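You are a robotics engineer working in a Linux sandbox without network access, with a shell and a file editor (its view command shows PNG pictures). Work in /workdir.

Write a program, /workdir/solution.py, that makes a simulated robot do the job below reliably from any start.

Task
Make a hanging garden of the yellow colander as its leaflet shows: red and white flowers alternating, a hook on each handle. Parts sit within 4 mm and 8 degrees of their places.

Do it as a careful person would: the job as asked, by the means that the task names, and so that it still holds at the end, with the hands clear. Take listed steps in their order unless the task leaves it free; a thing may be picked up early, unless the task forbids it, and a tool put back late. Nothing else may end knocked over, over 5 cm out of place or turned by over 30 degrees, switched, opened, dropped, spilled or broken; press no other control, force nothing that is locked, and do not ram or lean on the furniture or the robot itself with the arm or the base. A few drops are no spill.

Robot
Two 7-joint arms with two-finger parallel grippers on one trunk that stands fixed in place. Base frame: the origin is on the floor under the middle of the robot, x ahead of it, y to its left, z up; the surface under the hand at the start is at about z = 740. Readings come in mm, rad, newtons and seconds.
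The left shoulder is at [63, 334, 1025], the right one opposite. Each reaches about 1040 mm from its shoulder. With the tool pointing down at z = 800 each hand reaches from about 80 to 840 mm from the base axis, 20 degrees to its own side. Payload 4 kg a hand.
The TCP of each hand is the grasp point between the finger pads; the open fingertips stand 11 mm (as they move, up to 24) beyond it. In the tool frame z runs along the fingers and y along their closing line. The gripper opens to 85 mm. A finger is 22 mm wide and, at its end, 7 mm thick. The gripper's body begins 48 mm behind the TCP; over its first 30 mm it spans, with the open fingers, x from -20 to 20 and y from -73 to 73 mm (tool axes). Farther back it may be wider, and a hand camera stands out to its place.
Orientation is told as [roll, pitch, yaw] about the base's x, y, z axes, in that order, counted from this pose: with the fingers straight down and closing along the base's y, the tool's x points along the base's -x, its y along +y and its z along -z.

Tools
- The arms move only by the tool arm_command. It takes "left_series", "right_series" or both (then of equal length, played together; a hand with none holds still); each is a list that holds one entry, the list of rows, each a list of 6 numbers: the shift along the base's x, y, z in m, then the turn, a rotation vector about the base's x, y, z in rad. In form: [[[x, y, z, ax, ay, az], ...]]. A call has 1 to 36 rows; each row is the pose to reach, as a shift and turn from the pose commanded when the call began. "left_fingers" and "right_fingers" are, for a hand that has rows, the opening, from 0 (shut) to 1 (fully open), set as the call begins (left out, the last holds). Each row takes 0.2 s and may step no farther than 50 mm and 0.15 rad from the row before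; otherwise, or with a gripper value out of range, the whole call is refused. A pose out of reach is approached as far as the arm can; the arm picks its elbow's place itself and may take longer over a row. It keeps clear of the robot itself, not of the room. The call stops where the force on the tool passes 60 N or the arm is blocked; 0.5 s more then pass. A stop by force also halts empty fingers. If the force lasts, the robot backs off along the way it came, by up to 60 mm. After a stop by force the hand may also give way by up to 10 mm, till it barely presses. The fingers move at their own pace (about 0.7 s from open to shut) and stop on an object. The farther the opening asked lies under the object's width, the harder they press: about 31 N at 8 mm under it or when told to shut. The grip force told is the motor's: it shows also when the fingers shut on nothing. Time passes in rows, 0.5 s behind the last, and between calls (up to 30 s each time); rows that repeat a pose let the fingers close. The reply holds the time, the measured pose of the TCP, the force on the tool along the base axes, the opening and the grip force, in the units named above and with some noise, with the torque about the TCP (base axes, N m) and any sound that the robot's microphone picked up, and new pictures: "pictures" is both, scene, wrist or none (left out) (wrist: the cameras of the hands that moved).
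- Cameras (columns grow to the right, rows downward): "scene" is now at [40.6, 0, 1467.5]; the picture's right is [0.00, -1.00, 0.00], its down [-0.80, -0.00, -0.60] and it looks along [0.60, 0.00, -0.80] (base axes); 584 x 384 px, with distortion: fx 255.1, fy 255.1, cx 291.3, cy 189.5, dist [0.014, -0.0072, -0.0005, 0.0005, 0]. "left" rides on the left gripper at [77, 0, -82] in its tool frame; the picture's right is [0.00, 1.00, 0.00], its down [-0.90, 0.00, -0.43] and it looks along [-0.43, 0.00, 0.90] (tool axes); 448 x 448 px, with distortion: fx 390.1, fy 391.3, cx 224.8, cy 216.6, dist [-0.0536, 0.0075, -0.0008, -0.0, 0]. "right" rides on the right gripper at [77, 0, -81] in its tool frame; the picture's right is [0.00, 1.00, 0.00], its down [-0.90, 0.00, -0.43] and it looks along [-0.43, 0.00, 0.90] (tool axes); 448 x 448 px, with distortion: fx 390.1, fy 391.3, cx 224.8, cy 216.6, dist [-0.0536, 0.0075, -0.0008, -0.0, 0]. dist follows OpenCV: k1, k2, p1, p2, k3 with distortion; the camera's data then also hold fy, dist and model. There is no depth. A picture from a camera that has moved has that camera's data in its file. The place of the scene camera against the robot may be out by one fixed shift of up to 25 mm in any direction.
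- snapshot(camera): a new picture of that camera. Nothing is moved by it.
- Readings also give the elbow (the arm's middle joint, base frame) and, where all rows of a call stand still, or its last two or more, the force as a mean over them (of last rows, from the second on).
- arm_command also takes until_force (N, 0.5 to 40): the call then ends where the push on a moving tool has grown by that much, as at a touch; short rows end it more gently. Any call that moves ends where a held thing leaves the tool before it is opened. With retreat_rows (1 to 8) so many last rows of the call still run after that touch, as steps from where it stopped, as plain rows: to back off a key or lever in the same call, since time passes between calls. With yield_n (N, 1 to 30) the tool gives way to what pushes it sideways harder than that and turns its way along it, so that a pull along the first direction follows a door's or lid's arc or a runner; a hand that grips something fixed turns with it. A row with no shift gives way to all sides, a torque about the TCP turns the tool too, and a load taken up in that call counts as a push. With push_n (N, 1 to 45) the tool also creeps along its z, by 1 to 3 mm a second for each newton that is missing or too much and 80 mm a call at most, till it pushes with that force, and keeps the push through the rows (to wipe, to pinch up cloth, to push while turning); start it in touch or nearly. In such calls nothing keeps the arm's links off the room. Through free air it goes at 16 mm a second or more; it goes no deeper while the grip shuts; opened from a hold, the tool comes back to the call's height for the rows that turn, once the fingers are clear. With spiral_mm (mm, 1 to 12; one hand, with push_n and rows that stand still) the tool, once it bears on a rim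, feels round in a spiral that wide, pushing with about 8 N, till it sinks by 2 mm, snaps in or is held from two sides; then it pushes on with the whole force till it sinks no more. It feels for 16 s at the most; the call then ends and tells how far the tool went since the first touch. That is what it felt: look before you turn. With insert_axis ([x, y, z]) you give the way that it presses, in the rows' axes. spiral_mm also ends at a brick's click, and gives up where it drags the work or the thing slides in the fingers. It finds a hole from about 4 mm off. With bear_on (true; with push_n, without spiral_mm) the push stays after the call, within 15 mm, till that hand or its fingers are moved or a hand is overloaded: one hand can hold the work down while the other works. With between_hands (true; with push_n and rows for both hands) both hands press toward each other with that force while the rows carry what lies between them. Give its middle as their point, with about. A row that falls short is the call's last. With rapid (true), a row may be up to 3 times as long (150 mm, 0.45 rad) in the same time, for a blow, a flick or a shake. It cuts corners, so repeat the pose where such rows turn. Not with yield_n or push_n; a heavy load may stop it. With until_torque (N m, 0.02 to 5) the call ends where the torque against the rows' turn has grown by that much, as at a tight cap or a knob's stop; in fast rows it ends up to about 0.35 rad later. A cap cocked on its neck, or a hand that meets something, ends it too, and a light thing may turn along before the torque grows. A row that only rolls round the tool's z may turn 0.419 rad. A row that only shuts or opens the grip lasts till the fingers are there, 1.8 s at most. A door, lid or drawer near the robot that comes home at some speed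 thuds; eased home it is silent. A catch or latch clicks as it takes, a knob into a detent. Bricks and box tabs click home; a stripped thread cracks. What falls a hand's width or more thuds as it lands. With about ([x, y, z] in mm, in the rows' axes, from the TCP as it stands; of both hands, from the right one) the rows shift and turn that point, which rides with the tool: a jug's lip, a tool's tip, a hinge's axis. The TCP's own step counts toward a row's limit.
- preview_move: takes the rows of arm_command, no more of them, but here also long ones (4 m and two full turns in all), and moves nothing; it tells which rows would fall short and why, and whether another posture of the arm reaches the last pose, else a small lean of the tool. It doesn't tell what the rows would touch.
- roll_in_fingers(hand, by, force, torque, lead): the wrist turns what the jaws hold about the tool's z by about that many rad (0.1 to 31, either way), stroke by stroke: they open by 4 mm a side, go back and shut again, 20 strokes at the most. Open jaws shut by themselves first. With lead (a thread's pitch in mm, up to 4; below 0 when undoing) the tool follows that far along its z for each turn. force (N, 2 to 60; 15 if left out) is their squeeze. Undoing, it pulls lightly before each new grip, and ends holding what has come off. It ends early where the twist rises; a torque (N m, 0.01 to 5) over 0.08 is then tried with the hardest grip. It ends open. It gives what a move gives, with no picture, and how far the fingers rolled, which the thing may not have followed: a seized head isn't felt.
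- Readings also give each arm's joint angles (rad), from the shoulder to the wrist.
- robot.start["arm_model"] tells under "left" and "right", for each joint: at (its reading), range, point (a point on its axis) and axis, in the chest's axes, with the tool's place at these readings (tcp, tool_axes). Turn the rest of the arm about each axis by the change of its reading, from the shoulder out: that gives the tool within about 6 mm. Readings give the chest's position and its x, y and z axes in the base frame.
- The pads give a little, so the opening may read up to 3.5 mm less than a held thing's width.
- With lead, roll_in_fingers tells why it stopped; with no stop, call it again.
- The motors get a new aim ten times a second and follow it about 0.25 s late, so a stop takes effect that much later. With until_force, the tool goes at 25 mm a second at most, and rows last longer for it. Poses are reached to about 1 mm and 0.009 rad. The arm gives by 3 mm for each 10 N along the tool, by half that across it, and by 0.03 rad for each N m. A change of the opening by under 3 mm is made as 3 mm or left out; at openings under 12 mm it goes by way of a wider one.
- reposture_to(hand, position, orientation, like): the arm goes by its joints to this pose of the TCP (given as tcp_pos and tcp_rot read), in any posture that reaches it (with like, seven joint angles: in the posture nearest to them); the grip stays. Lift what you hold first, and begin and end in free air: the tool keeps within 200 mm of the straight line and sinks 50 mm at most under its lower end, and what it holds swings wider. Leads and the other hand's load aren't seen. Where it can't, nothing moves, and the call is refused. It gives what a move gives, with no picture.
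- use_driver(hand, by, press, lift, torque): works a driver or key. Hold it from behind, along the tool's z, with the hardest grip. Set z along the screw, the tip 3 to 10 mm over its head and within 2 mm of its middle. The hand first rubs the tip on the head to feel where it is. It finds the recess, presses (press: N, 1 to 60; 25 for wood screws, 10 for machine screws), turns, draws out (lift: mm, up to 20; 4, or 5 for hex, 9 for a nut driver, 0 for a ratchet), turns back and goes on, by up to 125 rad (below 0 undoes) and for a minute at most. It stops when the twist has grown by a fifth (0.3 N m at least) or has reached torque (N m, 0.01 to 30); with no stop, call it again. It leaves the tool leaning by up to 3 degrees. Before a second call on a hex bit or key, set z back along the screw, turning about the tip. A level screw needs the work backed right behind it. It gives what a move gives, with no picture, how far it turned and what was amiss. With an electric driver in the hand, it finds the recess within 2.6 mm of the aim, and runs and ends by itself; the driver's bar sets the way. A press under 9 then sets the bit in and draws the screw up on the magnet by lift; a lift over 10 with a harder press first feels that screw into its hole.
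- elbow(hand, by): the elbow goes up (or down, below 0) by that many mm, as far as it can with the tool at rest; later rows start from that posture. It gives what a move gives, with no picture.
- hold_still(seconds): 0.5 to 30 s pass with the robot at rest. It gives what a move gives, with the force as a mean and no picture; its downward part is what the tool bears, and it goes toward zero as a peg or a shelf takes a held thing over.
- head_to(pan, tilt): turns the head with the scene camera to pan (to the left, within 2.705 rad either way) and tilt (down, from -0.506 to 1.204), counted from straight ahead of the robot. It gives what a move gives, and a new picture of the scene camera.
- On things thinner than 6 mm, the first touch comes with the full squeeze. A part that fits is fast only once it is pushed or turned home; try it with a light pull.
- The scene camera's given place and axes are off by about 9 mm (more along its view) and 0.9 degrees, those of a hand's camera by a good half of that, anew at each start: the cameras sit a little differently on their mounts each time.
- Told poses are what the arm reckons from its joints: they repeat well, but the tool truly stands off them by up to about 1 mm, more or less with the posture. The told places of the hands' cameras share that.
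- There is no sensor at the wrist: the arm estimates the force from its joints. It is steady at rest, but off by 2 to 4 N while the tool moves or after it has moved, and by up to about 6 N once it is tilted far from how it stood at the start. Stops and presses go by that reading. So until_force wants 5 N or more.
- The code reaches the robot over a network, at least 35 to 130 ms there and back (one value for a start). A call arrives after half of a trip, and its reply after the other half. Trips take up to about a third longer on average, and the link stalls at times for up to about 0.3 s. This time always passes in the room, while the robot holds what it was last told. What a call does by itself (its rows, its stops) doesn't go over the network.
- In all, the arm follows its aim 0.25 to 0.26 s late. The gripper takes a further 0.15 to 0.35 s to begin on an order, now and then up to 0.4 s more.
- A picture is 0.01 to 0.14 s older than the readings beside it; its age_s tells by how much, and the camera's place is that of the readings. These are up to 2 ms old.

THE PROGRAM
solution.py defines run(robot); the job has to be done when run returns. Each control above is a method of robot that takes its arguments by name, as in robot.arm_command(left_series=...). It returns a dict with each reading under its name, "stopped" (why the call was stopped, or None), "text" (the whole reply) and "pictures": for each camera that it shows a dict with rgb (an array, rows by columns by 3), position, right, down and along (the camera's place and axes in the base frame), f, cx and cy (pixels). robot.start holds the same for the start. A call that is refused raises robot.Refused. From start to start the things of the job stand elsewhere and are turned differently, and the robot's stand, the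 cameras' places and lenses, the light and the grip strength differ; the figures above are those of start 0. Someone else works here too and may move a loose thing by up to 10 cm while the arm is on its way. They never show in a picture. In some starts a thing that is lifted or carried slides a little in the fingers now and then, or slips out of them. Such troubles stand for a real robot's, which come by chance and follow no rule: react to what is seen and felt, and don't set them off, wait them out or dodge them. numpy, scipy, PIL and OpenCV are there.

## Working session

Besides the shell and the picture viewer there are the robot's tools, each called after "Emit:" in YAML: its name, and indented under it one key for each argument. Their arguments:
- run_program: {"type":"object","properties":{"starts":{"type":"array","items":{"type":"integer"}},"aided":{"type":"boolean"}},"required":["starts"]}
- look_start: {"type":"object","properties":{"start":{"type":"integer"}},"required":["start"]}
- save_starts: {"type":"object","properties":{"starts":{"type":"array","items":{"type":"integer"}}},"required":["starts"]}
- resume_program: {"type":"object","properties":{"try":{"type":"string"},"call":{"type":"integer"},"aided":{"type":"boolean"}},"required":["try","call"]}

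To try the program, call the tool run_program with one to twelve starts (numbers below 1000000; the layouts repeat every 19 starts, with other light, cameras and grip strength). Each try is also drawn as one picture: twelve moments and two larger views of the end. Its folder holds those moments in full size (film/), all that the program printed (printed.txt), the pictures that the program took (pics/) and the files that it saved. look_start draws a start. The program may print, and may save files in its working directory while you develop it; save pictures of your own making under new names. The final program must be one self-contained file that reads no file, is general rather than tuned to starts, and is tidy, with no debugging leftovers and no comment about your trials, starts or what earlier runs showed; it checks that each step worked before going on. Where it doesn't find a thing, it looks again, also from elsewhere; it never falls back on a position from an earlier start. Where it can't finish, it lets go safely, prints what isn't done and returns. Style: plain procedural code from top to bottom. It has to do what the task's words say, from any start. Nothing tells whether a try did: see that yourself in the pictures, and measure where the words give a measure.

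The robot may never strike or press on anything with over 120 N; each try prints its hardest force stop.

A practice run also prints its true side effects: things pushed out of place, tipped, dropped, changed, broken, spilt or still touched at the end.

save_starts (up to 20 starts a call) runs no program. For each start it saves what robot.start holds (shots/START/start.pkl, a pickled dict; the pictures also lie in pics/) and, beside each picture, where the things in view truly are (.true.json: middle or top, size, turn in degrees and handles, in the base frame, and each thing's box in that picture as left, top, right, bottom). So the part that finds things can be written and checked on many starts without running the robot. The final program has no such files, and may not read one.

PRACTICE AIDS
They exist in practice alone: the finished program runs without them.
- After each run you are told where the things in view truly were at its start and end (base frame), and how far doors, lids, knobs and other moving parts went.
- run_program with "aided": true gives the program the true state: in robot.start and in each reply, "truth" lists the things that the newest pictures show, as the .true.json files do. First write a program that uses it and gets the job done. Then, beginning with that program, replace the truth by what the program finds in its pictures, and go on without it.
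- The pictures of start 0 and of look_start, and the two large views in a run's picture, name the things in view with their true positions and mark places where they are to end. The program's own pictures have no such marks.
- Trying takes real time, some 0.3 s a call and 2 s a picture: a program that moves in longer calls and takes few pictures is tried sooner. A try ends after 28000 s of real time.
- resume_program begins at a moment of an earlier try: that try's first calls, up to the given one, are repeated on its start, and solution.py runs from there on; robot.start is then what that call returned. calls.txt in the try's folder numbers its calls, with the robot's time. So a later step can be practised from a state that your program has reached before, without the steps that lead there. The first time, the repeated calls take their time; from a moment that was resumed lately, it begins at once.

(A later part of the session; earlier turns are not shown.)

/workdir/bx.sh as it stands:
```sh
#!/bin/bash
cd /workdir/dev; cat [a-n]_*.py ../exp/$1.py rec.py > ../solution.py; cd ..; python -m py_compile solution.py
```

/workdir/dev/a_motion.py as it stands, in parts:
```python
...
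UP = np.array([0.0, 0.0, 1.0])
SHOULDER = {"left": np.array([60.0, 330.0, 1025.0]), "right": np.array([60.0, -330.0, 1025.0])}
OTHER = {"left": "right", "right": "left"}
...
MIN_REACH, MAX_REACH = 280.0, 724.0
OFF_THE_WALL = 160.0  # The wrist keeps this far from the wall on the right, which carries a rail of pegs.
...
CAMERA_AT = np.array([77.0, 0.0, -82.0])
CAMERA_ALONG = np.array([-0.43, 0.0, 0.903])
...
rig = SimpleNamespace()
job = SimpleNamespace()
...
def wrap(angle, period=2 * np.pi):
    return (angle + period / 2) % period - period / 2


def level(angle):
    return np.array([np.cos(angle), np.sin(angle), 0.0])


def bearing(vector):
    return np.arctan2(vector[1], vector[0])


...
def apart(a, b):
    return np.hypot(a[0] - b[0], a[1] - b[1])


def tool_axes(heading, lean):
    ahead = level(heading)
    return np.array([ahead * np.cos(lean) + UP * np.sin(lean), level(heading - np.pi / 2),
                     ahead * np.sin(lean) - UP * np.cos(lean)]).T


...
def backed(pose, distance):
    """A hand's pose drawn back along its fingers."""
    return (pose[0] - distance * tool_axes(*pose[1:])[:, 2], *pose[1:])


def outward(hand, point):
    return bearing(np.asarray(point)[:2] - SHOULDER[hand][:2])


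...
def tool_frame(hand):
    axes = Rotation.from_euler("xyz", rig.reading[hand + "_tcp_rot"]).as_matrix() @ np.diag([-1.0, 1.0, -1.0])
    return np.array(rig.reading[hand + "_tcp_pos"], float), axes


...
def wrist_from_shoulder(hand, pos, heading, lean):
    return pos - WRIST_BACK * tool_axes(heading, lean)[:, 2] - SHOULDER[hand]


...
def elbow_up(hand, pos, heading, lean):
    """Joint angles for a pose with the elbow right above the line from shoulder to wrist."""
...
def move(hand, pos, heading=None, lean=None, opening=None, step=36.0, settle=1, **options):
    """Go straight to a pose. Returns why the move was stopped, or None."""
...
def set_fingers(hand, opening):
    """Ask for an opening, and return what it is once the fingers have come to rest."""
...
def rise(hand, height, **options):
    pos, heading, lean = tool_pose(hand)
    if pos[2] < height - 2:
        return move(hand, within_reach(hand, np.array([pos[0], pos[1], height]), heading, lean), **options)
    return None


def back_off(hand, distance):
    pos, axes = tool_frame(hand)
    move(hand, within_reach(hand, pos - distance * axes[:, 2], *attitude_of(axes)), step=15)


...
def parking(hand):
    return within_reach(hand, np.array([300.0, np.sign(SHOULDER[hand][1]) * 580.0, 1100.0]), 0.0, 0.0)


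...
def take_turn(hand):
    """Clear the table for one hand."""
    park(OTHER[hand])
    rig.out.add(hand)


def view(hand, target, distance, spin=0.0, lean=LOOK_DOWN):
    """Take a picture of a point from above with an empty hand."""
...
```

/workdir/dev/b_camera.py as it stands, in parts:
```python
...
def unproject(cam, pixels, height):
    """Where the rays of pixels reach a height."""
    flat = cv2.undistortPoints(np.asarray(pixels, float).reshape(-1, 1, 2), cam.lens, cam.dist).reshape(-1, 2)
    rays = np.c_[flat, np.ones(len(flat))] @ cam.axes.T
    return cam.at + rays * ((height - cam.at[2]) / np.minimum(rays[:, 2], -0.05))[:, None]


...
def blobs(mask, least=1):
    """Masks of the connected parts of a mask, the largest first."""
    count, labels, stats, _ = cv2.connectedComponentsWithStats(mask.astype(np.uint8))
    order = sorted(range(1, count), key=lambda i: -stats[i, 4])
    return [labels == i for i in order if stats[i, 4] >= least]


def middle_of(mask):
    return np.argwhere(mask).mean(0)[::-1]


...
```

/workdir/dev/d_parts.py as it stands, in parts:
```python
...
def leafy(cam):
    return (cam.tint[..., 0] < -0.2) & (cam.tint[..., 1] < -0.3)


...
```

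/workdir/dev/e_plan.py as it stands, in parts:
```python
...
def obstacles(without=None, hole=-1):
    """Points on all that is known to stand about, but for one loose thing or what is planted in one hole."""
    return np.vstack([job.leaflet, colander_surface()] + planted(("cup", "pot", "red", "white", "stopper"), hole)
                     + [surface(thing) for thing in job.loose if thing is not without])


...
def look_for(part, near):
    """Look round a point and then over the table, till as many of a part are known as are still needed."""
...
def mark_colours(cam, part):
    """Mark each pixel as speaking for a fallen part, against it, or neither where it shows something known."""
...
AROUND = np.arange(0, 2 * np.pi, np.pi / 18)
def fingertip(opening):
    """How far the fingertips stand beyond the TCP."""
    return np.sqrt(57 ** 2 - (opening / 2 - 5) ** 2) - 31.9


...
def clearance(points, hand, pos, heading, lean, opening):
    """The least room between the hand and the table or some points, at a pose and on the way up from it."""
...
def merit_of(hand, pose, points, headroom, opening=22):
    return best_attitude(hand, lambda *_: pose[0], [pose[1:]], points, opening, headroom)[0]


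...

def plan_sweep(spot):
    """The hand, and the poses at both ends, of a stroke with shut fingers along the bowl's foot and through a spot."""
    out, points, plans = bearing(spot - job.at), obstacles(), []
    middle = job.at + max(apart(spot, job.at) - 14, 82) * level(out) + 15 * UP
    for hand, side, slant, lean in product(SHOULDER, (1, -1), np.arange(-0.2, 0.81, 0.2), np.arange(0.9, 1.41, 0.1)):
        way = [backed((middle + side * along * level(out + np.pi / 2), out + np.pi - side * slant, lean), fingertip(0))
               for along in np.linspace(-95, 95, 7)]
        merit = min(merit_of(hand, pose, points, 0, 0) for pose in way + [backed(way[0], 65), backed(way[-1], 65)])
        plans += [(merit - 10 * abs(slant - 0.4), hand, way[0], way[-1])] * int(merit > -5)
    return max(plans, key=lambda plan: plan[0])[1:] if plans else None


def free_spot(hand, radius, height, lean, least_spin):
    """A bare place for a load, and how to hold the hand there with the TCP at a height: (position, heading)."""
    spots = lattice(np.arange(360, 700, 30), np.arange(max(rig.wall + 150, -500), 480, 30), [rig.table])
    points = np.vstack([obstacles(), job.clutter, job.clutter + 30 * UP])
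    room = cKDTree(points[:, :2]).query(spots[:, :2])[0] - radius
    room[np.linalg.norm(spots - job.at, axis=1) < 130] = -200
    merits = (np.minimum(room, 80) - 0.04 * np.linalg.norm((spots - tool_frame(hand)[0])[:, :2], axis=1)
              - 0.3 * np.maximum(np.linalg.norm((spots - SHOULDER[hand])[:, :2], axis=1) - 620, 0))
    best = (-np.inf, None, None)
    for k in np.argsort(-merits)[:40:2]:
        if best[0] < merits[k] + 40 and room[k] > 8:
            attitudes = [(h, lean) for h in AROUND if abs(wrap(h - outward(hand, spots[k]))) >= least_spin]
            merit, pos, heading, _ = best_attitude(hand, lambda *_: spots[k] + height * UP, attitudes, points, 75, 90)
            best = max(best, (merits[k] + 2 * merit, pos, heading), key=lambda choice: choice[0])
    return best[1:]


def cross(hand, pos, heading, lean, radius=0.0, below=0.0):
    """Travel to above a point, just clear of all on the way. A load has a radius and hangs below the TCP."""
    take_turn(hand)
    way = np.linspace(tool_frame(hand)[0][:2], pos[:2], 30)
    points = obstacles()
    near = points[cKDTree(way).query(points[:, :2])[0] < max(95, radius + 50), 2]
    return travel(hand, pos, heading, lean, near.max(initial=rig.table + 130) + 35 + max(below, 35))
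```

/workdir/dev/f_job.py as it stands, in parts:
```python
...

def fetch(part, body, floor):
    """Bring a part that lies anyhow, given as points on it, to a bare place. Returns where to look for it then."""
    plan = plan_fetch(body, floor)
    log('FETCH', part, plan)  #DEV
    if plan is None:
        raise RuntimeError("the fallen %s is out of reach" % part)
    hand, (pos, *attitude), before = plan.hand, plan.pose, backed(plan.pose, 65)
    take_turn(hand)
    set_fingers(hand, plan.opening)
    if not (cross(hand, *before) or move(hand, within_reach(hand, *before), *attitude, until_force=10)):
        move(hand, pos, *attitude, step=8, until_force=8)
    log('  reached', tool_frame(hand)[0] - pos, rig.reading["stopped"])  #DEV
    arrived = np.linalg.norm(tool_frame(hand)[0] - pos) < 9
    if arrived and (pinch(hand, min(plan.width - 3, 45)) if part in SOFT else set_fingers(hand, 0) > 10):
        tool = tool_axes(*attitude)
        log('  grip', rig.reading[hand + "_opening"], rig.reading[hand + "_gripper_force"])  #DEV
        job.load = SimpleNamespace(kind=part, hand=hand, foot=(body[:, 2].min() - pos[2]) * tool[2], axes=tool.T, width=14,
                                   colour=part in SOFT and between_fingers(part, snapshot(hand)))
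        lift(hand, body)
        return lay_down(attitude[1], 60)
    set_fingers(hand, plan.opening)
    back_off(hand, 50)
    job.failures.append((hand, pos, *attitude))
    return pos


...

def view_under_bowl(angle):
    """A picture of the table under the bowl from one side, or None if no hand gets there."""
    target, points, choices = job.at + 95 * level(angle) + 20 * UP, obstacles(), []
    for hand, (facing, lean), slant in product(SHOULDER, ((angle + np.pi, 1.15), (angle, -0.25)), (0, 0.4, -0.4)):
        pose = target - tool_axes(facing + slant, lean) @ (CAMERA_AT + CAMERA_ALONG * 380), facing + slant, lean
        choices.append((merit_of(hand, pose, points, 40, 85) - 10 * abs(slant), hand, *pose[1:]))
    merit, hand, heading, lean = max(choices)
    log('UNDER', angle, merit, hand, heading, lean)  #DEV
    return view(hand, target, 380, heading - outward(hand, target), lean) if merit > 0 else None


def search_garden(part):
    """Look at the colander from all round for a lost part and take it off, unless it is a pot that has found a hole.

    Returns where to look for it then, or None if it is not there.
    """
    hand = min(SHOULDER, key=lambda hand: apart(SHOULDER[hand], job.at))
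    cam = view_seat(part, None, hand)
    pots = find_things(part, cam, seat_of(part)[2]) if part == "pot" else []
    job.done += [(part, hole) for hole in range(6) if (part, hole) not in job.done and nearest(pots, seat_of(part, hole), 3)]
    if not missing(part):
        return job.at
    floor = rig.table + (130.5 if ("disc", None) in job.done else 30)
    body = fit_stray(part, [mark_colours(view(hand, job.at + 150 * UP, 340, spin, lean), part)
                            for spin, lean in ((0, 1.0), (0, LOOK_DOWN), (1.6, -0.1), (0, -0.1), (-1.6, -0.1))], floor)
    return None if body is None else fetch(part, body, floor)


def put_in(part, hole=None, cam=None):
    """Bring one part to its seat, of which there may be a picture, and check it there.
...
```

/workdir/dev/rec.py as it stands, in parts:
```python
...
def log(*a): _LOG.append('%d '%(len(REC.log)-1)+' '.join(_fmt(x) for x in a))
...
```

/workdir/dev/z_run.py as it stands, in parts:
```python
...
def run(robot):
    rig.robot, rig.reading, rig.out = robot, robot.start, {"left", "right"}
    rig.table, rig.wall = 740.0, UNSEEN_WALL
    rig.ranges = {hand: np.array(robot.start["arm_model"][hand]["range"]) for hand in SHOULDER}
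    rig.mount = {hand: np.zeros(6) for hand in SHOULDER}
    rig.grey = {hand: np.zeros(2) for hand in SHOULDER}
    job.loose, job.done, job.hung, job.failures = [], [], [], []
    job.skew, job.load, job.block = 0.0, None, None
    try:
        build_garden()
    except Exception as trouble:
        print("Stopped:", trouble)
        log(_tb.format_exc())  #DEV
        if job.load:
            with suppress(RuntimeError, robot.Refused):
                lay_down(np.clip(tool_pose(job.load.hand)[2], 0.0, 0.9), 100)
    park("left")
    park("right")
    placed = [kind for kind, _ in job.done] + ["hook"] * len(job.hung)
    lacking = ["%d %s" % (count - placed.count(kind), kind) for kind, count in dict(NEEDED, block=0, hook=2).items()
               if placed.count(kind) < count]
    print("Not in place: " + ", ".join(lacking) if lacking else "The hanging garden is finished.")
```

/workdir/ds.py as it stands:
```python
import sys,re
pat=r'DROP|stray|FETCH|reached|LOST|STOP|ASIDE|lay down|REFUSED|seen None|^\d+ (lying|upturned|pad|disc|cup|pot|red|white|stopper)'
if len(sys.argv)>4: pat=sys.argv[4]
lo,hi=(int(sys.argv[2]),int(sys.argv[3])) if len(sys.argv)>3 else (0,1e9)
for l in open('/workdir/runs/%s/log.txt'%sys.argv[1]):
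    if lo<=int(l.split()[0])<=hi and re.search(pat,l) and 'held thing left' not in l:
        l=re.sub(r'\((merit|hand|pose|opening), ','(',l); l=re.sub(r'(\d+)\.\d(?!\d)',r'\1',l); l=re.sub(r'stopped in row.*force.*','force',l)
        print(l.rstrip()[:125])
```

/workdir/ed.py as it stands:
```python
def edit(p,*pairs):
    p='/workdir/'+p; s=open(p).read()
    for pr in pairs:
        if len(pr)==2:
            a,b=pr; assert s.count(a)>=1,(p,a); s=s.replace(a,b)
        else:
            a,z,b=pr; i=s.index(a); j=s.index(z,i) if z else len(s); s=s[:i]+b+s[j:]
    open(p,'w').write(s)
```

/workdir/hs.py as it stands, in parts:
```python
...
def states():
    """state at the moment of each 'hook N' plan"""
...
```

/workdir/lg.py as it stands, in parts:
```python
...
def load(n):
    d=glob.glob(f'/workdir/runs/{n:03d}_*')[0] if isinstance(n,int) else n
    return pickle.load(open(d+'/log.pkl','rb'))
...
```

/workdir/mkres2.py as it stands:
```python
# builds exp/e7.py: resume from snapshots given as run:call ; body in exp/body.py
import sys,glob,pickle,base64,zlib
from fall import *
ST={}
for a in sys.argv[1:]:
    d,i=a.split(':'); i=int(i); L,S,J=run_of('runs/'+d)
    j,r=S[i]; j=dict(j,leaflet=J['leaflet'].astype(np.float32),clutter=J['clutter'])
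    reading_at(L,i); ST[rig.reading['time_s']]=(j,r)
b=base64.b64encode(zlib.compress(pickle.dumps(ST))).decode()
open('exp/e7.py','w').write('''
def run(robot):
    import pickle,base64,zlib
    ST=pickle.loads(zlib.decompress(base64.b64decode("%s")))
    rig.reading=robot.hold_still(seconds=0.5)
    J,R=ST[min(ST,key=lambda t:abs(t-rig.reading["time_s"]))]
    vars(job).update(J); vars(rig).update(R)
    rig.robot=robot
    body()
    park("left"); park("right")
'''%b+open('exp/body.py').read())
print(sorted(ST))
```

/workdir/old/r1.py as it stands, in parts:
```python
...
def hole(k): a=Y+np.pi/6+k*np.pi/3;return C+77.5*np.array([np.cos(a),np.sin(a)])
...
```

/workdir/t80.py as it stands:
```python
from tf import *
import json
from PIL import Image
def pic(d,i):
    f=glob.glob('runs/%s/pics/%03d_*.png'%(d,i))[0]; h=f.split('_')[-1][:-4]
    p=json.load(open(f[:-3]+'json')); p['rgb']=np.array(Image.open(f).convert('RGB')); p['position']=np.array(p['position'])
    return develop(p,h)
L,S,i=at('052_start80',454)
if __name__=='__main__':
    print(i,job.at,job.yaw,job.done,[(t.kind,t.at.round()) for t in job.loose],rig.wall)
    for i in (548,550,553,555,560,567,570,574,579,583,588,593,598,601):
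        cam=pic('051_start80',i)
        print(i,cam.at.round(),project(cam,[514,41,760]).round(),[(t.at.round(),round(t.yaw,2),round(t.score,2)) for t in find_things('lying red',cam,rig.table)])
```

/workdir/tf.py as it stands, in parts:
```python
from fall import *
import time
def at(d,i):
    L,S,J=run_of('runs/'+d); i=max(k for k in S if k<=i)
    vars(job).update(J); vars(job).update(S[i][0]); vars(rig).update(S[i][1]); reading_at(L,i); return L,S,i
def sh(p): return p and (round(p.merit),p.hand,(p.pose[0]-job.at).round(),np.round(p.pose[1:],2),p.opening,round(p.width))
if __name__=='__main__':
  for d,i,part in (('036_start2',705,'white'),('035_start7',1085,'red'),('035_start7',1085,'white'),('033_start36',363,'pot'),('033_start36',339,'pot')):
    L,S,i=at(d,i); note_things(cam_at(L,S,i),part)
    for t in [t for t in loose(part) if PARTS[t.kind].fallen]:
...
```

View /tmp/a.png

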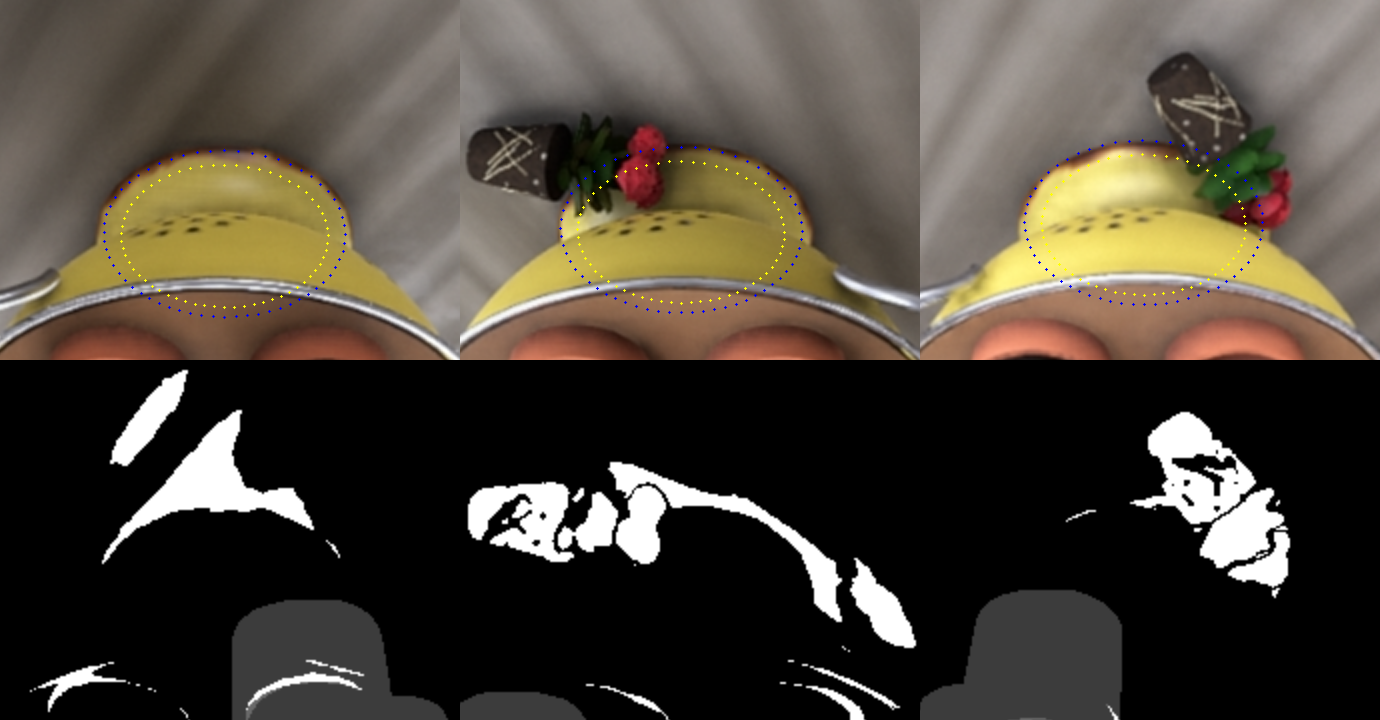

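```bash
cd /workdir && python - <<'EOF'
from ed import edit
edit('dev/e_plan.py',('def plan_sweep(spot):','def free_spot(','''def plan_sweep(spot):
    """The hand, and the poses at both ends, of a stroke with shut fingers through a spot under the bowl, or None."""
    out, points, plans = bearing(spot - job.at), obstacles(), []
    overhung = (np.abs(np.linalg.norm((points - job.at)[:, :2], axis=1) - 133) < 14) & (points[:, 2] < rig.table + 120)
    middle = job.at + max(apart(spot, job.at) - 14, 84) * level(out) + 15 * UP
    for hand, side, slant, lean in product(SHOULDER, (1, -1), np.arange(-0.4, 0.81, 0.2), (0.9, 1.0, 1.1, 1.2)):
        way = [backed((middle + side * along * level(out + np.pi / 2), out + np.pi - side * slant, lean), fingertip(0))
               for along in np.linspace(-95, 95, 7)]
        merit = min(merit_of(hand, pose, points[~overhung], 0, 0) for pose in way + [backed(way[0], 65), backed(way[-1], 65)])
        plans += [(merit - 10 * abs(slant - 0.4), hand, way[0], way[-1])] * int(merit > -3)
    log('SWEEP', spot - job.at, max(plans, key=lambda plan: plan[0]) if plans else None)  #DEV
    return max(plans, key=lambda plan: plan[0])[1:] if plans else None


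'''))
EOF
cat > ts.py <<'EOF'
from t80 import *
job.loose=[]
for at_ in ((505,136),(585,60),(450,-50),(640,200)):
    job.at[:2]=at_
    t0=time.time(); o=[]
    for a in range(0,360,30):
        p=plan_sweep(job.at+96*level(np.radians(a)))
        o.append('%d:'%a+('%s,%d,%.1f'%(p[0][0],round(np.degrees(wrap(p[1][1]-np.radians(a)-np.pi))),p[1][2]) if p else '-'))
    print(at_,' '.join(o),round(time.time()-t0))
EOF
python ts.py; grep -ho "yellow colander[^;]*" -r shots/*/pics/*scene*.true.json | head -3; python - <<'EOF'
import glob,pickle
P=set()
for d in sorted(glob.glob('/workdir/runs/0[34]*/states.pkl')):
    try: J=pickle.load(open(d,'rb'))[1]; P.add(tuple((J['at'][:2]/10).round().astype(int)*10))
    except Exception as e: pass
print(sorted((int(a),int(b)) for a,b in P))
EOF
```

```text
(505, 136) 0:- 30:- 60:l,11,1.1 90:- 120:- 150:- 180:- 210:- 240:- 270:- 300:r,-11,1.1 330:- 5
(585, 60) 0:- 30:- 60:l,23,1.1 90:l,-11,1.1 120:- 150:- 180:- 210:- 240:- 270:r,11,1.1 300:- 330:- 5
(450, -50) 0:- 30:- 60:l,0,1.0 90:- 120:- 150:- 180:- 210:- 240:- 270:- 300:- 330:- 4
(640, 200) 0:- 30:- 60:- 90:l,11,1.1 120:- 150:- 180:- 210:r,23,1.2 240:r,-11,1.1 270:r,-23,1.1 300:- 330:- 6
yellow colander", "centre": [560.0, 19.0, 805.0], "size": [286.0, 243.0, 131.0], "yaw": -88.0, "tilt": 0, "foot_top_z": [740.0, 871.0], "box": [240, 147, 332, 215]}, {"name": "blue cup stopper", "centre": [830.0, 306.0, 756.0], "size": [46.0, 46.0, 33.0], "yaw": 171.0, "tilt": 0, "foot_top_z": [740.0, 773.0], "box": [217, 139, 224, 148]}, {"name": "cork pot disc", "centre": [450.0, 331.0, 751.0], "size": [229.0, 229.0, 22.0], "yaw": 163.0, "tilt": 0, "foot_top_z": [740.0, 762.0], "box": [153, 196, 227, 259]}, {"name": "clay watering cup", "centre": [900.0, 300.0, 780.0], "size": [50.0, 48.0, 80.0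], "yaw": 84.0, "tilt": 0, "foot_top_z": [740.0, 820.0]}, {"name": "round drain pad", "centre": [749.0, 377.0, 750.0], "size": [54.0, 54.0, 20.0], "yaw": -85.0, "tilt": 0, "foot_top_z": [740.0, 760.0], "box": [189, 153, 203, 165]}, {"name": "white flower plug", "centre": [687.0, -425.0, 788.0], "size": [48.0, 48.0, 96.0], "yaw": -122.0, "tilt": 0, "foot_top_z": [740.0, 836.0], "box": [401, 151, 420, 173]}, {"name": "red flower plug", "centre": [356.0, -322.0, 788.0], "size": [48.0, 48.0, 96.0], "yaw": -10.0, "tilt": 0, "foot_top_z": [740.0, 836.0], "box": [395, 231, 419, 256]}, {"name": "little clay pot", "centre": [471.0, -536.0, 767.0], "size": [56.0, 53.0, 54.0], "yaw": -153.0, "tilt": 0, "foot_top_z": [740.0, 794.0], "box": [450, 203, 474, 223]}, {"name": "white flower plug", "centre": [493.0, -325.0, 788.0], "size": [48.0, 48.0, 96.0], "yaw": -171.0, "tilt": 0, "foot_top_z": [740.0, 836.0], "box": [386, 192, 404, 217]}, {"name": "little clay pot", "centre": [586.0, -457.0, 767.0], "size": [56.0, 53.0, 54.0], "yaw": 167.0, "tilt": 0, "foot_top_z": [740.0, 794.0], "box": [416, 175, 435, 195]}, {"name": "red flower plug", "centre": [524.0, -229.0, 788.0], "size": [48.0, 48.0, 96.0], "yaw": -61.0, "tilt": 0, "foot_top_z": [740.0, 836.0], "box": [354, 185, 371, 209]}, {"name": "little clay pot", "centre": [601.0, -273.0, 767.0], "size": [56.0, 53.0, 54.0], "yaw": -90.0, "tilt": 0, "foot_top_z": [740.0, 794.0], "box": [363, 172, 380, 191]}, {"name": "large steel hook", "centre": [748.0, -278.0, 770.0], "size": [24.0, 4.0, 54.0], "yaw": -72.0, "tilt": 3, "foot_top_z": [743.0, 797.0]}, {"name": "little clay pot", "centre": [628.0, -188.0, 767.0], "size": [56.0, 53.0, 54.0], "yaw": 120.0, "tilt": 0, "foot_top_z": [740.0, 794.0], "box": [337, 167, 354, 186]}, {"name": "red flower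 plug", "centre": [747.0, -12.0, 788.0], "size": [48.0, 48.0, 96.0], "yaw": 85.0, "tilt": 0, "foot_top_z": [740.0, 836.0], "box": [290, 139, 302, 161]}, {"name": "little clay pot", "centre": [574.0, -369.0, 767.0], "size": [56.0, 53.0, 54.0], "yaw": 85.0, "tilt": 0, "foot_top_z": [740.0, 794.0], "box": [392, 178, 411, 194]}]}
yellow colander", "centre": [546.0, 30.0, 805.0], "size": [286.0, 243.0, 131.0], "yaw": -81.0, "tilt": 0, "foot_top_z": [740.0, 871.0], "box": [220, 156, 304, 218]}, {"name": "blue cup stopper", "centre": [748.0, 36.0, 756.0], "size": [46.0, 46.0, 33.0], "yaw": -25.0, "tilt": 0, "foot_top_z": [740.0, 773.0]}, {"name": "cork pot disc", "centre": [528.0, 359.0, 751.0], "size": [229.0, 229.0, 22.0], "yaw": 104.0, "tilt": 0, "foot_top_z": [740.0, 762.0], "box": [141, 188, 208, 241]}, {"name": "clay watering cup", "centre": [800.0, 347.0, 780.0], "size": [50.0, 48.0, 80.0], "yaw": 60.0, "tilt": 0, "foot_top_z": [740.0, 820.0], "box": [179, 145, 196, 164]}, {"name": "round drain pad", "centre": [890.0, 322.0, 750.0], "size": [54.0, 54.0, 20.0], "yaw": -141.0, "tilt": 0, "foot_top_z": [740.0, 760.0], "box": [193, 141, 201, 149]}, {"name": "white flower plug", "centre": [855.0, -310.0, 788.0], "size": [48.0, 48.0, 96.0], "yaw": -58.0, "tilt": 0, "foot_top_z": [740.0, 836.0], "box": [330, 126, 342, 147]}, {"name": "red flower plug", "centre": [431.0, -418.0, 788.0], "size": [48.0, 48.0, 96.0], "yaw": -167.0, "tilt": 0, "foot_top_z": [740.0, 836.0], "box": [384, 200, 403, 222]}, {"name": "little clay pot", "centre": [524.0, -198.0, 767.0], "size": [56.0, 53.0, 54.0], "yaw": -85.0, "tilt": 0, "foot_top_z": [740.0, 794.0], "box": [318, 189, 334, 207]}, {"name": "white flower plug", "centre": [450.0, -294.0, 788.0], "size": [48.0, 48.0, 96.0], "yaw": -71.0, "tilt":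 0, "foot_top_z": [740.0, 836.0], "box": [349, 199, 365, 220]}, {"name": "little clay pot", "centre": [665.0, -516.0, 767.0], "size": [56.0, 53.0, 54.0], "yaw": -43.0, "tilt": 0, "foot_top_z": [740.0, 794.0], "box": [386, 158, 402, 175]}, {"name": "red flower plug", "centre": [576.0, -558.0, 788.0], "size": [48.0, 48.0, 96.0], "yaw": -39.0, "tilt": 0, "foot_top_z": [740.0, 836.0], "box": [404, 167, 424, 189]}, {"name": "little clay pot", "centre": [532.0, -311.0, 767.0], "size": [56.0, 53.0, 54.0], "yaw": -78.0, "tilt": 0, "foot_top_z": [740.0, 794.0], "box": [347, 185, 363, 203]}, {"name": "large steel hook", "centre": [756.0, -294.0, 770.0], "size": [24.0, 4.0, 54.0], "yaw": -92.0, "tilt": 3, "foot_top_z": [743.0, 797.0]}, {"name": "little clay pot", "centre": [716.0, -184.0, 767.0], "size": [56.0, 53.0, 54.0], "yaw": 51.0, "tilt": 0, "foot_top_z": [740.0, 794.0], "box": [307, 154, 320, 170]}, {"name": "red flower plug", "centre": [628.0, -204.0, 788.0], "size": [48.0, 48.0, 96.0], "yaw": 127.0, "tilt": 0, "foot_top_z": [740.0, 836.0], "box": [316, 164, 329, 185]}, {"name": "little clay pot", "centre": [644.0, -293.0, 767.0], "size": [56.0, 53.0, 54.0], "yaw": -97.0, "tilt": 0, "foot_top_z": [740.0, 794.0], "box": [336, 165, 350, 181]}]}
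yellow colander", "centre": [525.0, -62.0, 805.0], "size": [286.0, 243.0, 131.0], "yaw": -180.0, "tilt": 0, "foot_top_z": [740.0, 871.0], "box": [246, 151, 319, 220]}, {"name": "blue cup stopper", "centre": [462.0, 189.0, 756.0], "size": [46.0, 46.0, 33.0], "yaw": -86.0, "tilt": 0, "foot_top_z": [740.0, 773.0], "box": [208, 219, 222, 232]}, {"name": "cork pot disc", "centre": [811.0, 294.0, 751.0], "size": [229.0, 229.0, 22.0], "yaw": 81.0, "tilt": 0, "foot_top_z": [740.0, 762.0], "box": [167, 140, 222, 180]}, {"name": "clay watering cup", "centre": [558.0, 404.0, 780.0], "size": [50.0, 48.0, 80.0], "yaw": -52.0, "tilt": 0, "foot_top_z": [740.0, 820.0], "box": [138, 194, 163, 216]}, {"name": "round drain pad", "centre": [729.0, 49.0, 750.0], "size": [54.0, 54.0, 20.0], "yaw": -70.0, "tilt": 0, "foot_top_z": [740.0, 760.0], "box": [245, 159, 258, 171]}, {"name": "white flower plug", "centre": [664.0, -608.0, 788.0], "size": [48.0, 48.0, 96.0], "yaw": 140.0, "tilt": 0, "foot_top_z": [740.0, 836.0], "box": [403, 140, 421, 160]}, {"name": "red flower plug", "centre": [481.0, -244.0, 788.0], "size": [48.0, 48.0, 96.0], "yaw": 99.0, "tilt": 0, "foot_top_z": [740.0, 836.0], "box": [329, 186, 345, 209]}, {"name": "little clay pot", "centre": [516.0, -629.0, 767.0], "size": [56.0, 53.0, 54.0], "yaw": 93.0, "tilt": 0, "foot_top_z": [740.0, 794.0], "box": [424, 170, 444, 189]}, {"name": "white flower plug", "centre": [331.0, -315.0, 788.0], "size": [48.0, 48.0, 96.0], "yaw": 147.0, "tilt": 0, "foot_top_z": [740.0, 836.0], "box": [363, 223, 381, 244]}, {"name": "little clay pot", "centre": [591.0, -236.0, 767.0], "size": [56.0, 53.0, 54.0], "yaw": -113.0, "tilt": 0, "foot_top_z": [740.0, 794.0], "box": [319, 169, 334, 186]}, {"name": "red flower plug", "centre": [631.0, -400.0, 788.0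], "size": [48.0, 48.0, 96.0], "yaw": -105.0, "tilt": 0, "foot_top_z": [740.0, 836.0], "box": [358, 151, 373, 173]}, {"name": "little clay pot", "centre": [460.0, -510.0, 767.0], "size": [56.0, 53.0, 54.0], "yaw": 141.0, "tilt": 0, "foot_top_z": [740.0, 794.0], "box": [401, 186, 420, 204]}, {"name": "large steel hook", "centre": [734.0, -283.0, 770.0], "size": [24.0, 4.0, 54.0], "yaw": -103.0, "tilt": 3, "foot_top_z": [743.0, 797.0]}, {"name": "little clay pot", "centre": [545.0, -374.0, 767.0], "size": [56.0, 53.0, 54.0], "yaw": 66.0, "tilt": 0, "foot_top_z": [740.0, 794.0], "box": [358, 173, 374, 191]}, {"name": "red flower plug", "centre": [757.0, -543.0, 788.0], "size": [48.0, 48.0, 96.0], "yaw": -103.0, "tilt": 0, "foot_top_z": [740.0, 836.0], "box": [388, 127, 394, 143]}, {"name": "little clay pot", "centre": [754.0, -626.0, 767.0], "size": [56.0, 53.0, 54.0], "yaw": 1.0, "tilt": 0, "foot_top_z": [740.0, 794.0], "box": [398, 130, 414, 146]}]}
[(410, -70), (420, -20), (440, -30), (470, 110), (480, 100), (500, 130), (500, 140), (510, -140), (510, -130), (510, 140), (510, 150), (510, 250), (520, -60), (530, -60), (530, -10), (540, -40), (540, -30), (540, 20), (540, 30), (550, 10), (550, 20), (550, 30), (550, 60), (560, 20), (560, 80), (560, 90), (570, 80), (580, 60), (580, 70), (590, -20), (630, -30)]
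```

```bash
cd /workdir && cat > ts2.py <<'EOF'
from t80 import *
job.loose=[]
print(rig.ranges['right'].T)
def why(hand,pos,heading,lean):
    wrist = wrist_from_shoulder(hand, pos, heading, lean); x, y, z = wrist + SHOULDER[hand]
    if np.linalg.norm(wrist)<MIN_REACH: return 'n'
    if np.linalg.norm(wrist)>MAX_REACH: return 'f'
    if y<rig.wall+OFF_THE_WALL: return 'w'
    if np.hypot(x, y) < (280 if z < 1000 else 200): return 't'
    if min(apart(point, parking(OTHER[hand])) for point in (pos, (x, y))) < 200: return 'p'
    joints, (low, high) = elbow_up(hand, pos, heading, lean), rig.ranges[hand].T
    if joints[0]>1.25: return '0'
    bad=np.abs(joints - (low + high) / 2) >= np.minimum((high - low) / 2 - 0.06, 2.8)
    return str(np.argmax(bad)+1) if bad.any() else '.'
points=obstacles(); points=points[~((np.abs(np.linalg.norm((points - job.at)[:, :2], axis=1) - 133) < 14) & (points[:, 2] < rig.table + 120))]
for lean in (-0.85,-0.75,0.8,0.9,1.0,1.1,1.2):
    for r in (84,95):
        row=[]
        for slant in (0,0.3,0.6):
            a=np.radians(270); pose=backed((job.at+r*level(a)+15*UP,a+np.pi*(lean>0)+slant,lean),fingertip(0))
            row.append(round(clearance(points,'right',*pose,0)))
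        print(lean,r,row,end=' | ')
    print()
for at_ in ((505,136),(540,20),(450,-50)):
  job.at[:2]=at_
  for hand in ('right','left'):
    for lean in (-0.85,1.0,1.1):
        print(at_,hand,'%5.2f'%lean,''.join(why(hand,*backed((job.at+90*level(a)+15*UP,a+np.pi*(lean>0),lean),fingertip(0)))+(' ' if k%9==8 else '') for k,a in enumerate(AROUND)))
EOF
python ts2.py
```

```text
[[-3.05 -2.2  -3.05  0.03 -3.05 -2.04 -3.05]
 [ 3.05  2.2   3.05  2.53  3.05  2.04  3.05]]
-0.85 84 [9, 6, 0] | -0.85 95 [17, 15, 6] | 
-0.75 84 [0, 0, 0] | -0.75 95 [7, 3, 0] | 
0.8 84 [0, 0, 0] | 0.8 95 [7, 4, 0] | 
0.9 84 [6, 3, 0] | 0.9 95 [15, 13, 2] | 
1.0 84 [14, 11, 4] | 1.0 95 [23, 20, 13] | 
1.1 84 [21, 19, 12] | 1.1 95 [21, 21, 21] | 
1.2 84 [9, 9, 9] | 1.2 95 [9, 9, 9] | 
(505, 136) right -0.85 fffffffff fffff000t ttttt777. .....ffff 
(505, 136) right  1.00 fffffffff ffffff00t ttttt...7 .....ffff 
(505, 136) right  1.10 fffffffff ffffff00t ttttt..77 7...fffff 
(505, 136) left -0.85 ffff..... ....nnnnn ntttt.... .ffffffff 
(505, 136) left  1.00 fffff.... .777nnnnn ntttt.pp. fffffffff 
(505, 136) left  1.10 fffff.... 7777nnnnn ntttt.ppp fffffffff 
(540, 20) right -0.85 fffffffff fff....tt tttnnn7.. .....ffff 
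(540, 20) right  1.00 fffffffff ffff.00tt ttnnnn777 ....fffff 
(540, 20) right  1.10 fffffffff ffff.00tt ttnnnn777 ....fffff 
(540, 20) left -0.85 fffff.... ....nnnnt ttt.pppff fffffffff 
(540, 20) left  1.00 ffffff... .777nnnnt ttttpppff fffffffff 
(540, 20) left  1.10 ffffff... .777nnnnt ttttpppff fffffffff 
(450, -50) right -0.85 fffffffff f...0tttt tnnnnnn.w ww.....ff 
(450, -50) right  1.00 fffffffff ff..0tttt tnnnnnnww www...6ff 
(450, -50) right  1.10 fffffffff ff.00tttt tnnnnnnww wwww..fff 
(450, -50) left -0.85 fff...... ..7nnnnnt ttttpppff fffffffff 
(450, -50) left  1.00 ffff....7 77nnnnnnt ttttppfff fffffffff 
(450, -50) left  1.10 ffff....7 77.nnnnnt ttttppfff fffffffff 
```

```bash
cd /workdir && python - <<'EOF'
from ed import edit
edit('dev/e_plan.py',('def plan_sweep(spot):','def free_spot(','''def plan_sweep(spot):
    """The hand, and the poses at both ends, of a stroke with shut fingers through a spot under the bowl, or None."""
    out, points, plans = bearing(spot - job.at), obstacles(), []
    points = points[(np.abs(np.linalg.norm((points - job.at)[:, :2], axis=1) - 133) > 14) | (points[:, 2] > rig.table + 120)]
    middle = job.at + max(apart(spot, job.at) - 12, 86) * level(out) + 15 * UP
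    for hand, side, slant, lean in product(SHOULDER, (1, -1), np.arange(-0.75, 0.76, 0.15), (-0.9, 1.0, 1.1)):
        heading = out + np.pi * (lean > 0) + slant
        way = [backed((middle + along * level(out + side * np.pi / 2), heading - side * along / 290, lean), fingertip(0))
               for along in np.linspace(-90, 80, 7)]
        merit = min(merit_of(hand, pose, points, 0, 0) for pose in way + [backed(way[0], 50)])
        plans += [(merit - 8 * abs(side * slant + 0.3), hand, way[0], way[-1])] * int(merit > 0)
    log('SWEEP', spot - job.at, max(plans, key=lambda plan: plan[0]) if plans else None)  #DEV
    return max(plans, key=lambda plan: plan[0])[1:] if plans else None


'''))
EOF
cat > ts.py <<'EOF'
from t80 import *
job.loose=[]
for at_ in ((505,136),(550,30),(450,-30),(590,60),(510,-130)):
    job.at[:2]=at_
    t0=time.time(); o=[]
    for a in range(0,360,15):
        p=plan_sweep(job.at+96*level(np.radians(a)))
        o.append('%d:%s%s'%(a,p[0][0],'+-'[int(p[1][2]<0)]) if p else '-')
    print(at_,' '.join(o),round(time.time()-t0))
EOF
python ts.py
```

```text
(505, 136) - - - 45:l- 60:l+ 75:l+ 90:l- 105:l- 120:l- - - - - - - - 240:r+ 255:r+ 270:r+ 285:r+ 300:r+ 315:r+ - - 10
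(550, 30) - - - - 60:l+ 75:l+ 90:l+ 105:l- 120:r+ 135:r+ - - - - - - - 255:r- 270:r+ 285:r+ 300:r+ - - - 10
(450, -30) - - - 45:l+ 60:l+ 75:l+ 90:l- 105:r- - - - - - - - - - - - - 300:r+ 315:r+ - - 9
(590, 60) - - - - 60:l+ 75:l+ 90:l+ 105:l+ - 135:r+ - - - - 210:l+ 225:r+ 240:r+ 255:r+ 270:r+ 285:r+ 300:r+ - - - 11
(510, -130) - - - 45:l+ 60:l+ 75:l+ 90:l+ 105:r+ 120:r+ 135:r+ - - - - - - - - - - - - - - 9
```

```bash
cd /workdir && sed -n '/^def fetch/,/^def measure_disc/p' dev/f_job.py | head -14 && python - <<'EOF'
from ed import edit
edit('dev/f_job.py',('def fetch(part, body, floor):','''def sweep(spot):
    """Push what lies at a spot under the bowl out into the open. Returns where to look for it then, or None if it can't."""
    untried = apart(spot, job.at) < 160 and spot[2] < rig.table + 50 and all(apart(spot, old) > 12 for old in job.swept)
    plan = untried and plan_sweep(spot)
    if not plan:
        return None
    (hand, start, end), before = plan, backed(plan[1], 50)
    job.swept.append(spot)
    take_turn(hand)
    set_fingers(hand, 0)
    if not (cross(hand, *before) or move(hand, *before, until_force=10) or move(hand, *start, step=8, until_force=8)):
        move(hand, *end, step=8, until_force=7)
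    log('SWEPT', tool_frame(hand)[0] - end[0], rig.reading["stopped"], rig.reading[hand + "_contact_force"])  #DEV
    back_off(hand, 90)
    rise(hand, rig.table + 200)
    return end[0]


def fetch(part, body, floor):'''),
('''    if plan is None:
        raise RuntimeError("the fallen %s is out of reach" % part)
''','''    if plan is None:
        swept_to = sweep(body.mean(0))
        if swept_to is None:
            raise RuntimeError("the fallen %s is out of reach" % part)
        return swept_to
'''),
('def view_under_bowl(angle):','def search_garden(part):','''def spots_under_bowl(part, angle):
    """Where a slanted look from one side shows a part's colour on the table under the bowl."""
    target, points, choices = job.at + 95 * level(angle) + 22 * UP, obstacles(), []
    for hand, (facing, lean), slant in product(SHOULDER, ((angle, -0.25), (angle + np.pi, 1.15)), (0, 0.4, -0.4)):
        pose = target - tool_axes(facing + slant, lean) @ (CAMERA_AT + CAMERA_ALONG * 380), facing + slant, lean
        choices.append((merit_of(hand, pose, points, 40, 85) - 10 * abs(slant), hand, *pose[1:]))
    merit, hand, heading, lean = max(choices)
    if merit < 0:
        return []
    cam = mark_colours(view(hand, target, 380, heading - outward(hand, target), lean), part)
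    marks = ndimage.binary_opening((cam.marks == 1) & (leafy(cam) | (part not in ("red", "white"))))
    spots = [unproject(cam, [middle_of(blob)], target[2])[0] for blob in blobs(marks, least=120)]
    log('UNDER', angle, hand, heading, lean, [spot - job.at for spot in spots if apart(spot, target) < 65])  #DEV
    return [spot for spot in spots if apart(spot, target) < 65]


'''),
('''    """Look at the colander from all round for a lost part and take it off, unless it is a pot that has found a hole.
''','''    """Look under and into the colander for a lost part and bring it out, unless it is a pot that has found a hole.
'''),
('''    floor = rig.table + (130.5''','''    for spot in (spot for angle in AROUND[::6] for spot in spots_under_bowl(part, angle)):
        swept_to = sweep(spot)
        if swept_to is not None:
            return swept_to
    floor = rig.table + (130.5'''))
edit('dev/z_run.py',('job.loose, job.done, job.hung, job.failures = [], [], [], []','job.loose, job.done, job.hung, job.failures, job.swept = [], [], [], [], []'))
EOF
cat > exp/body.py <<'EOF'
def body():
    job.done.append(('white',5)); job.load=None; rig.out=set(); job.swept=[]
    job.loose=[t for t in job.loose if not (t.kind=='red' and t.at[0]<700)]
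    near=search_garden('red')
    log('near',near)
    look_for('red',near)
    put_in('red',2); put_in('red',4)
EOF
python mkres2.py 052_start80:454; ./bx.sh e7
```

```text
def fetch(part, body, floor):
    """Bring a part that lies anyhow, given as points on it, to a bare place. Returns where to look for it then."""
    plan = plan_fetch(body, floor)
    log('FETCH', part, plan)  #DEV
    if plan is None:
        raise RuntimeError("the fallen %s is out of reach" % part)
    hand, (pos, *attitude), before = plan.hand, plan.pose, backed(plan.pose, 65)
    take_turn(hand)
    set_fingers(hand, plan.opening)
    if not (cross(hand, *before) or move(hand, within_reach(hand, *before), *attitude, until_force=10)):
        move(hand, pos, *attitude, step=8, until_force=8)
    log('  reached', tool_frame(hand)[0] - pos, rig.reading["stopped"])  #DEV
    arrived = np.linalg.norm(tool_frame(hand)[0] - pos) < 9
    if arrived and (pinch(hand, min(plan.width - 3, 45)) if part in SOFT else set_fingers(hand, 0) > 10):
[687.6]
```

Emit:
resume_program:
  try: "051_start80"
  call: 568
  aided: true

```text
start 80: the program ran to its end; ended at 1395 s after 244 calls; force stops 0; side effects: none; picture: runs/054_start80/film.png
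truly, at the start (base frame, mm): yellow colander middle [503.0, 137.0, 805.0], turned -179.0 degrees; blue cup stopper middle [867.0, 507.0, 756.0], turned 99.0 degrees; cork pot disc middle [482.0, 464.0, 751.0], turned 138.0 degrees; clay watering cup middle [895.0, 424.0, 780.0], turned 180.0 degrees; round drain pad middle [737.0, 363.0, 750.0], turned -17.0 degrees; white flower plug middle [725.0, -354.0, 788.0], turned -50.0 degrees; red flower plug middle [557.0, -187.0, 788.0], turned -177.0 degrees; little clay pot middle [433.0, -306.0, 767.0], turned -142.0 degrees; white flower plug middle [537.0, -299.0, 788.0], turned -84.0 degrees; little clay pot middle [526.0, -416.0, 767.0], turned -167.0 degrees; red flower plug middle [676.0, -83.0, 788.0], turned -119.0 degrees; little clay pot middle [644.0, -219.0, 767.0], turned -94.0 degrees; large steel hook middle [758.0, -135.0, 770.0], turned -95.0 degrees; little clay pot middle [716.0, 44.0, 767.0], turned 17.0 degrees; red flower plug middle [872.0, -149.0, 788.0], turned 175.0 degrees; little clay pot middle [620.0, -320.0, 767.0], turned 151.0 degrees
truly, at the end (base frame, mm): yellow colander middle [503.0, 137.0, 805.0], turned -179.0 degrees; blue cup stopper middle [867.0, 507.0, 756.0], turned 99.0 degrees; cork pot disc middle [503.0, 137.0, 875.0], turned 121.0 degrees; clay watering cup middle [504.0, 137.0, 864.0], turned -170.0 degrees; white flower plug middle [503.0, 214.0, 882.0], turned -18.0 degrees; red flower plug middle [571.0, 176.0, 882.0], turned -125.0 degrees; little clay pot middle [505.0, 60.0, 857.0], turned -62.0 degrees; white flower plug middle [571.0, 100.0, 882.0], turned 16.0 degrees; little clay pot middle [438.0, 97.0, 857.0], turned -116.0 degrees; red flower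 plug middle [505.0, 60.0, 882.0], turned 176.0 degrees; little clay pot middle [571.0, 99.0, 857.0], turned -145.0 degrees; little clay pot middle [503.0, 215.0, 857.0], turned -26.0 degrees; red flower plug middle [436.0, 174.0, 882.0], turned 155.0 degrees; little clay pot middle [436.0, 175.0, 857.0], turned 131.0 degrees; little clay pot middle [570.0, 176.0, 857.0], turned -68.0 degrees; white flower plug middle [334.0, -63.0, 788.0], turned 119.0 degrees
```

```bash
cd /workdir && cp final_051.py solution.py; python ds.py 054_start80 0 999 'UNDER|SWE|near|DROP|stray|FETCH|reached|LOST|STOP|ASIDE|lay down|seen None|^\d+ (lying|red)'; ls runs/054_start80/pics | grep png | tr '\n' ' '
```

```text
9 UNDER 1.05 left 1.45 -0.25 ()
13 UNDER 2.09 left 2.09 -0.25 ()
19 UNDER 3.14 left 3.14 -0.25 ()
23 UNDER 4.19 left 4.19 -0.25 ([-3 -89 22])
23 SWEEP [-3 -89 22] (17.98, right, ([586 25 766], 1.37, 1.10), ([429 33 766], 1.96, 1.10))
35 SWEPT [0 0 0] None (0.10, 2.40, 1.80)
37 near [429 33 766]
43 red 2 [873 -148] right [10 350] 0.45 0.45 25.91 47.98 1015.90
71 FETCH red ((-50.47), (right), (([401 13 773], 1.57, 0.40)), (62.00), (width, 49.20))
77   reached [-0 0 -0] None
90   lay down [480 -89 773] 0.52 0.40
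101 lying red 4 [514 -67] right [34 0] 0.05 1.43 22.44 16.56 1122.40
114   lay down [600 -149 789] 0.35 1.43
127 lying red 4 [604 -149] left [204 0] -0.35 1.03 21.99 16.11 1177.00
144   lay down [390 -179 790] 3.67 1.03
160 lying red 4 [384 -181] right [31 0] -0.35 1.03 25.78 19.90 1240.00
174   lay down [450 -149 790] 2.09 1.03
176   lay down [450 -269 790] 4.71 1.03
189 lying red 4 [448 -271] right [93 0] -0.35 1.03 23.06 17.18 1294.90
202   lay down [450 -269 790] 4.71 1.03
216 red 4 [451 -273] right [10 80] 0.30 0.30 25.94 49.85 1356.90
629_left.png 632_left.png 636_left.png 642_left.png 646_left.png 667_right.png 674_right.png 676_right.png 681_right.png 686_right.png 688_right.png 696_right.png 715_right.png 719_right.png 727_right.png 732_right.png 734_right.png 740_right.png 745_right.png 754_right.png 763_left.png 765_left.png 771_left.png 776_left.png 788_right.png 793_right.png 795_right.png 801_right.png 804_right.png 809_right.png 818_right.png 823_right.png 825_right.png 830_right.png 837_right.png 846_right.png 851_right.png 853_right.png 858_right.png 863_right.png 865_right.png 871_right.png 
```

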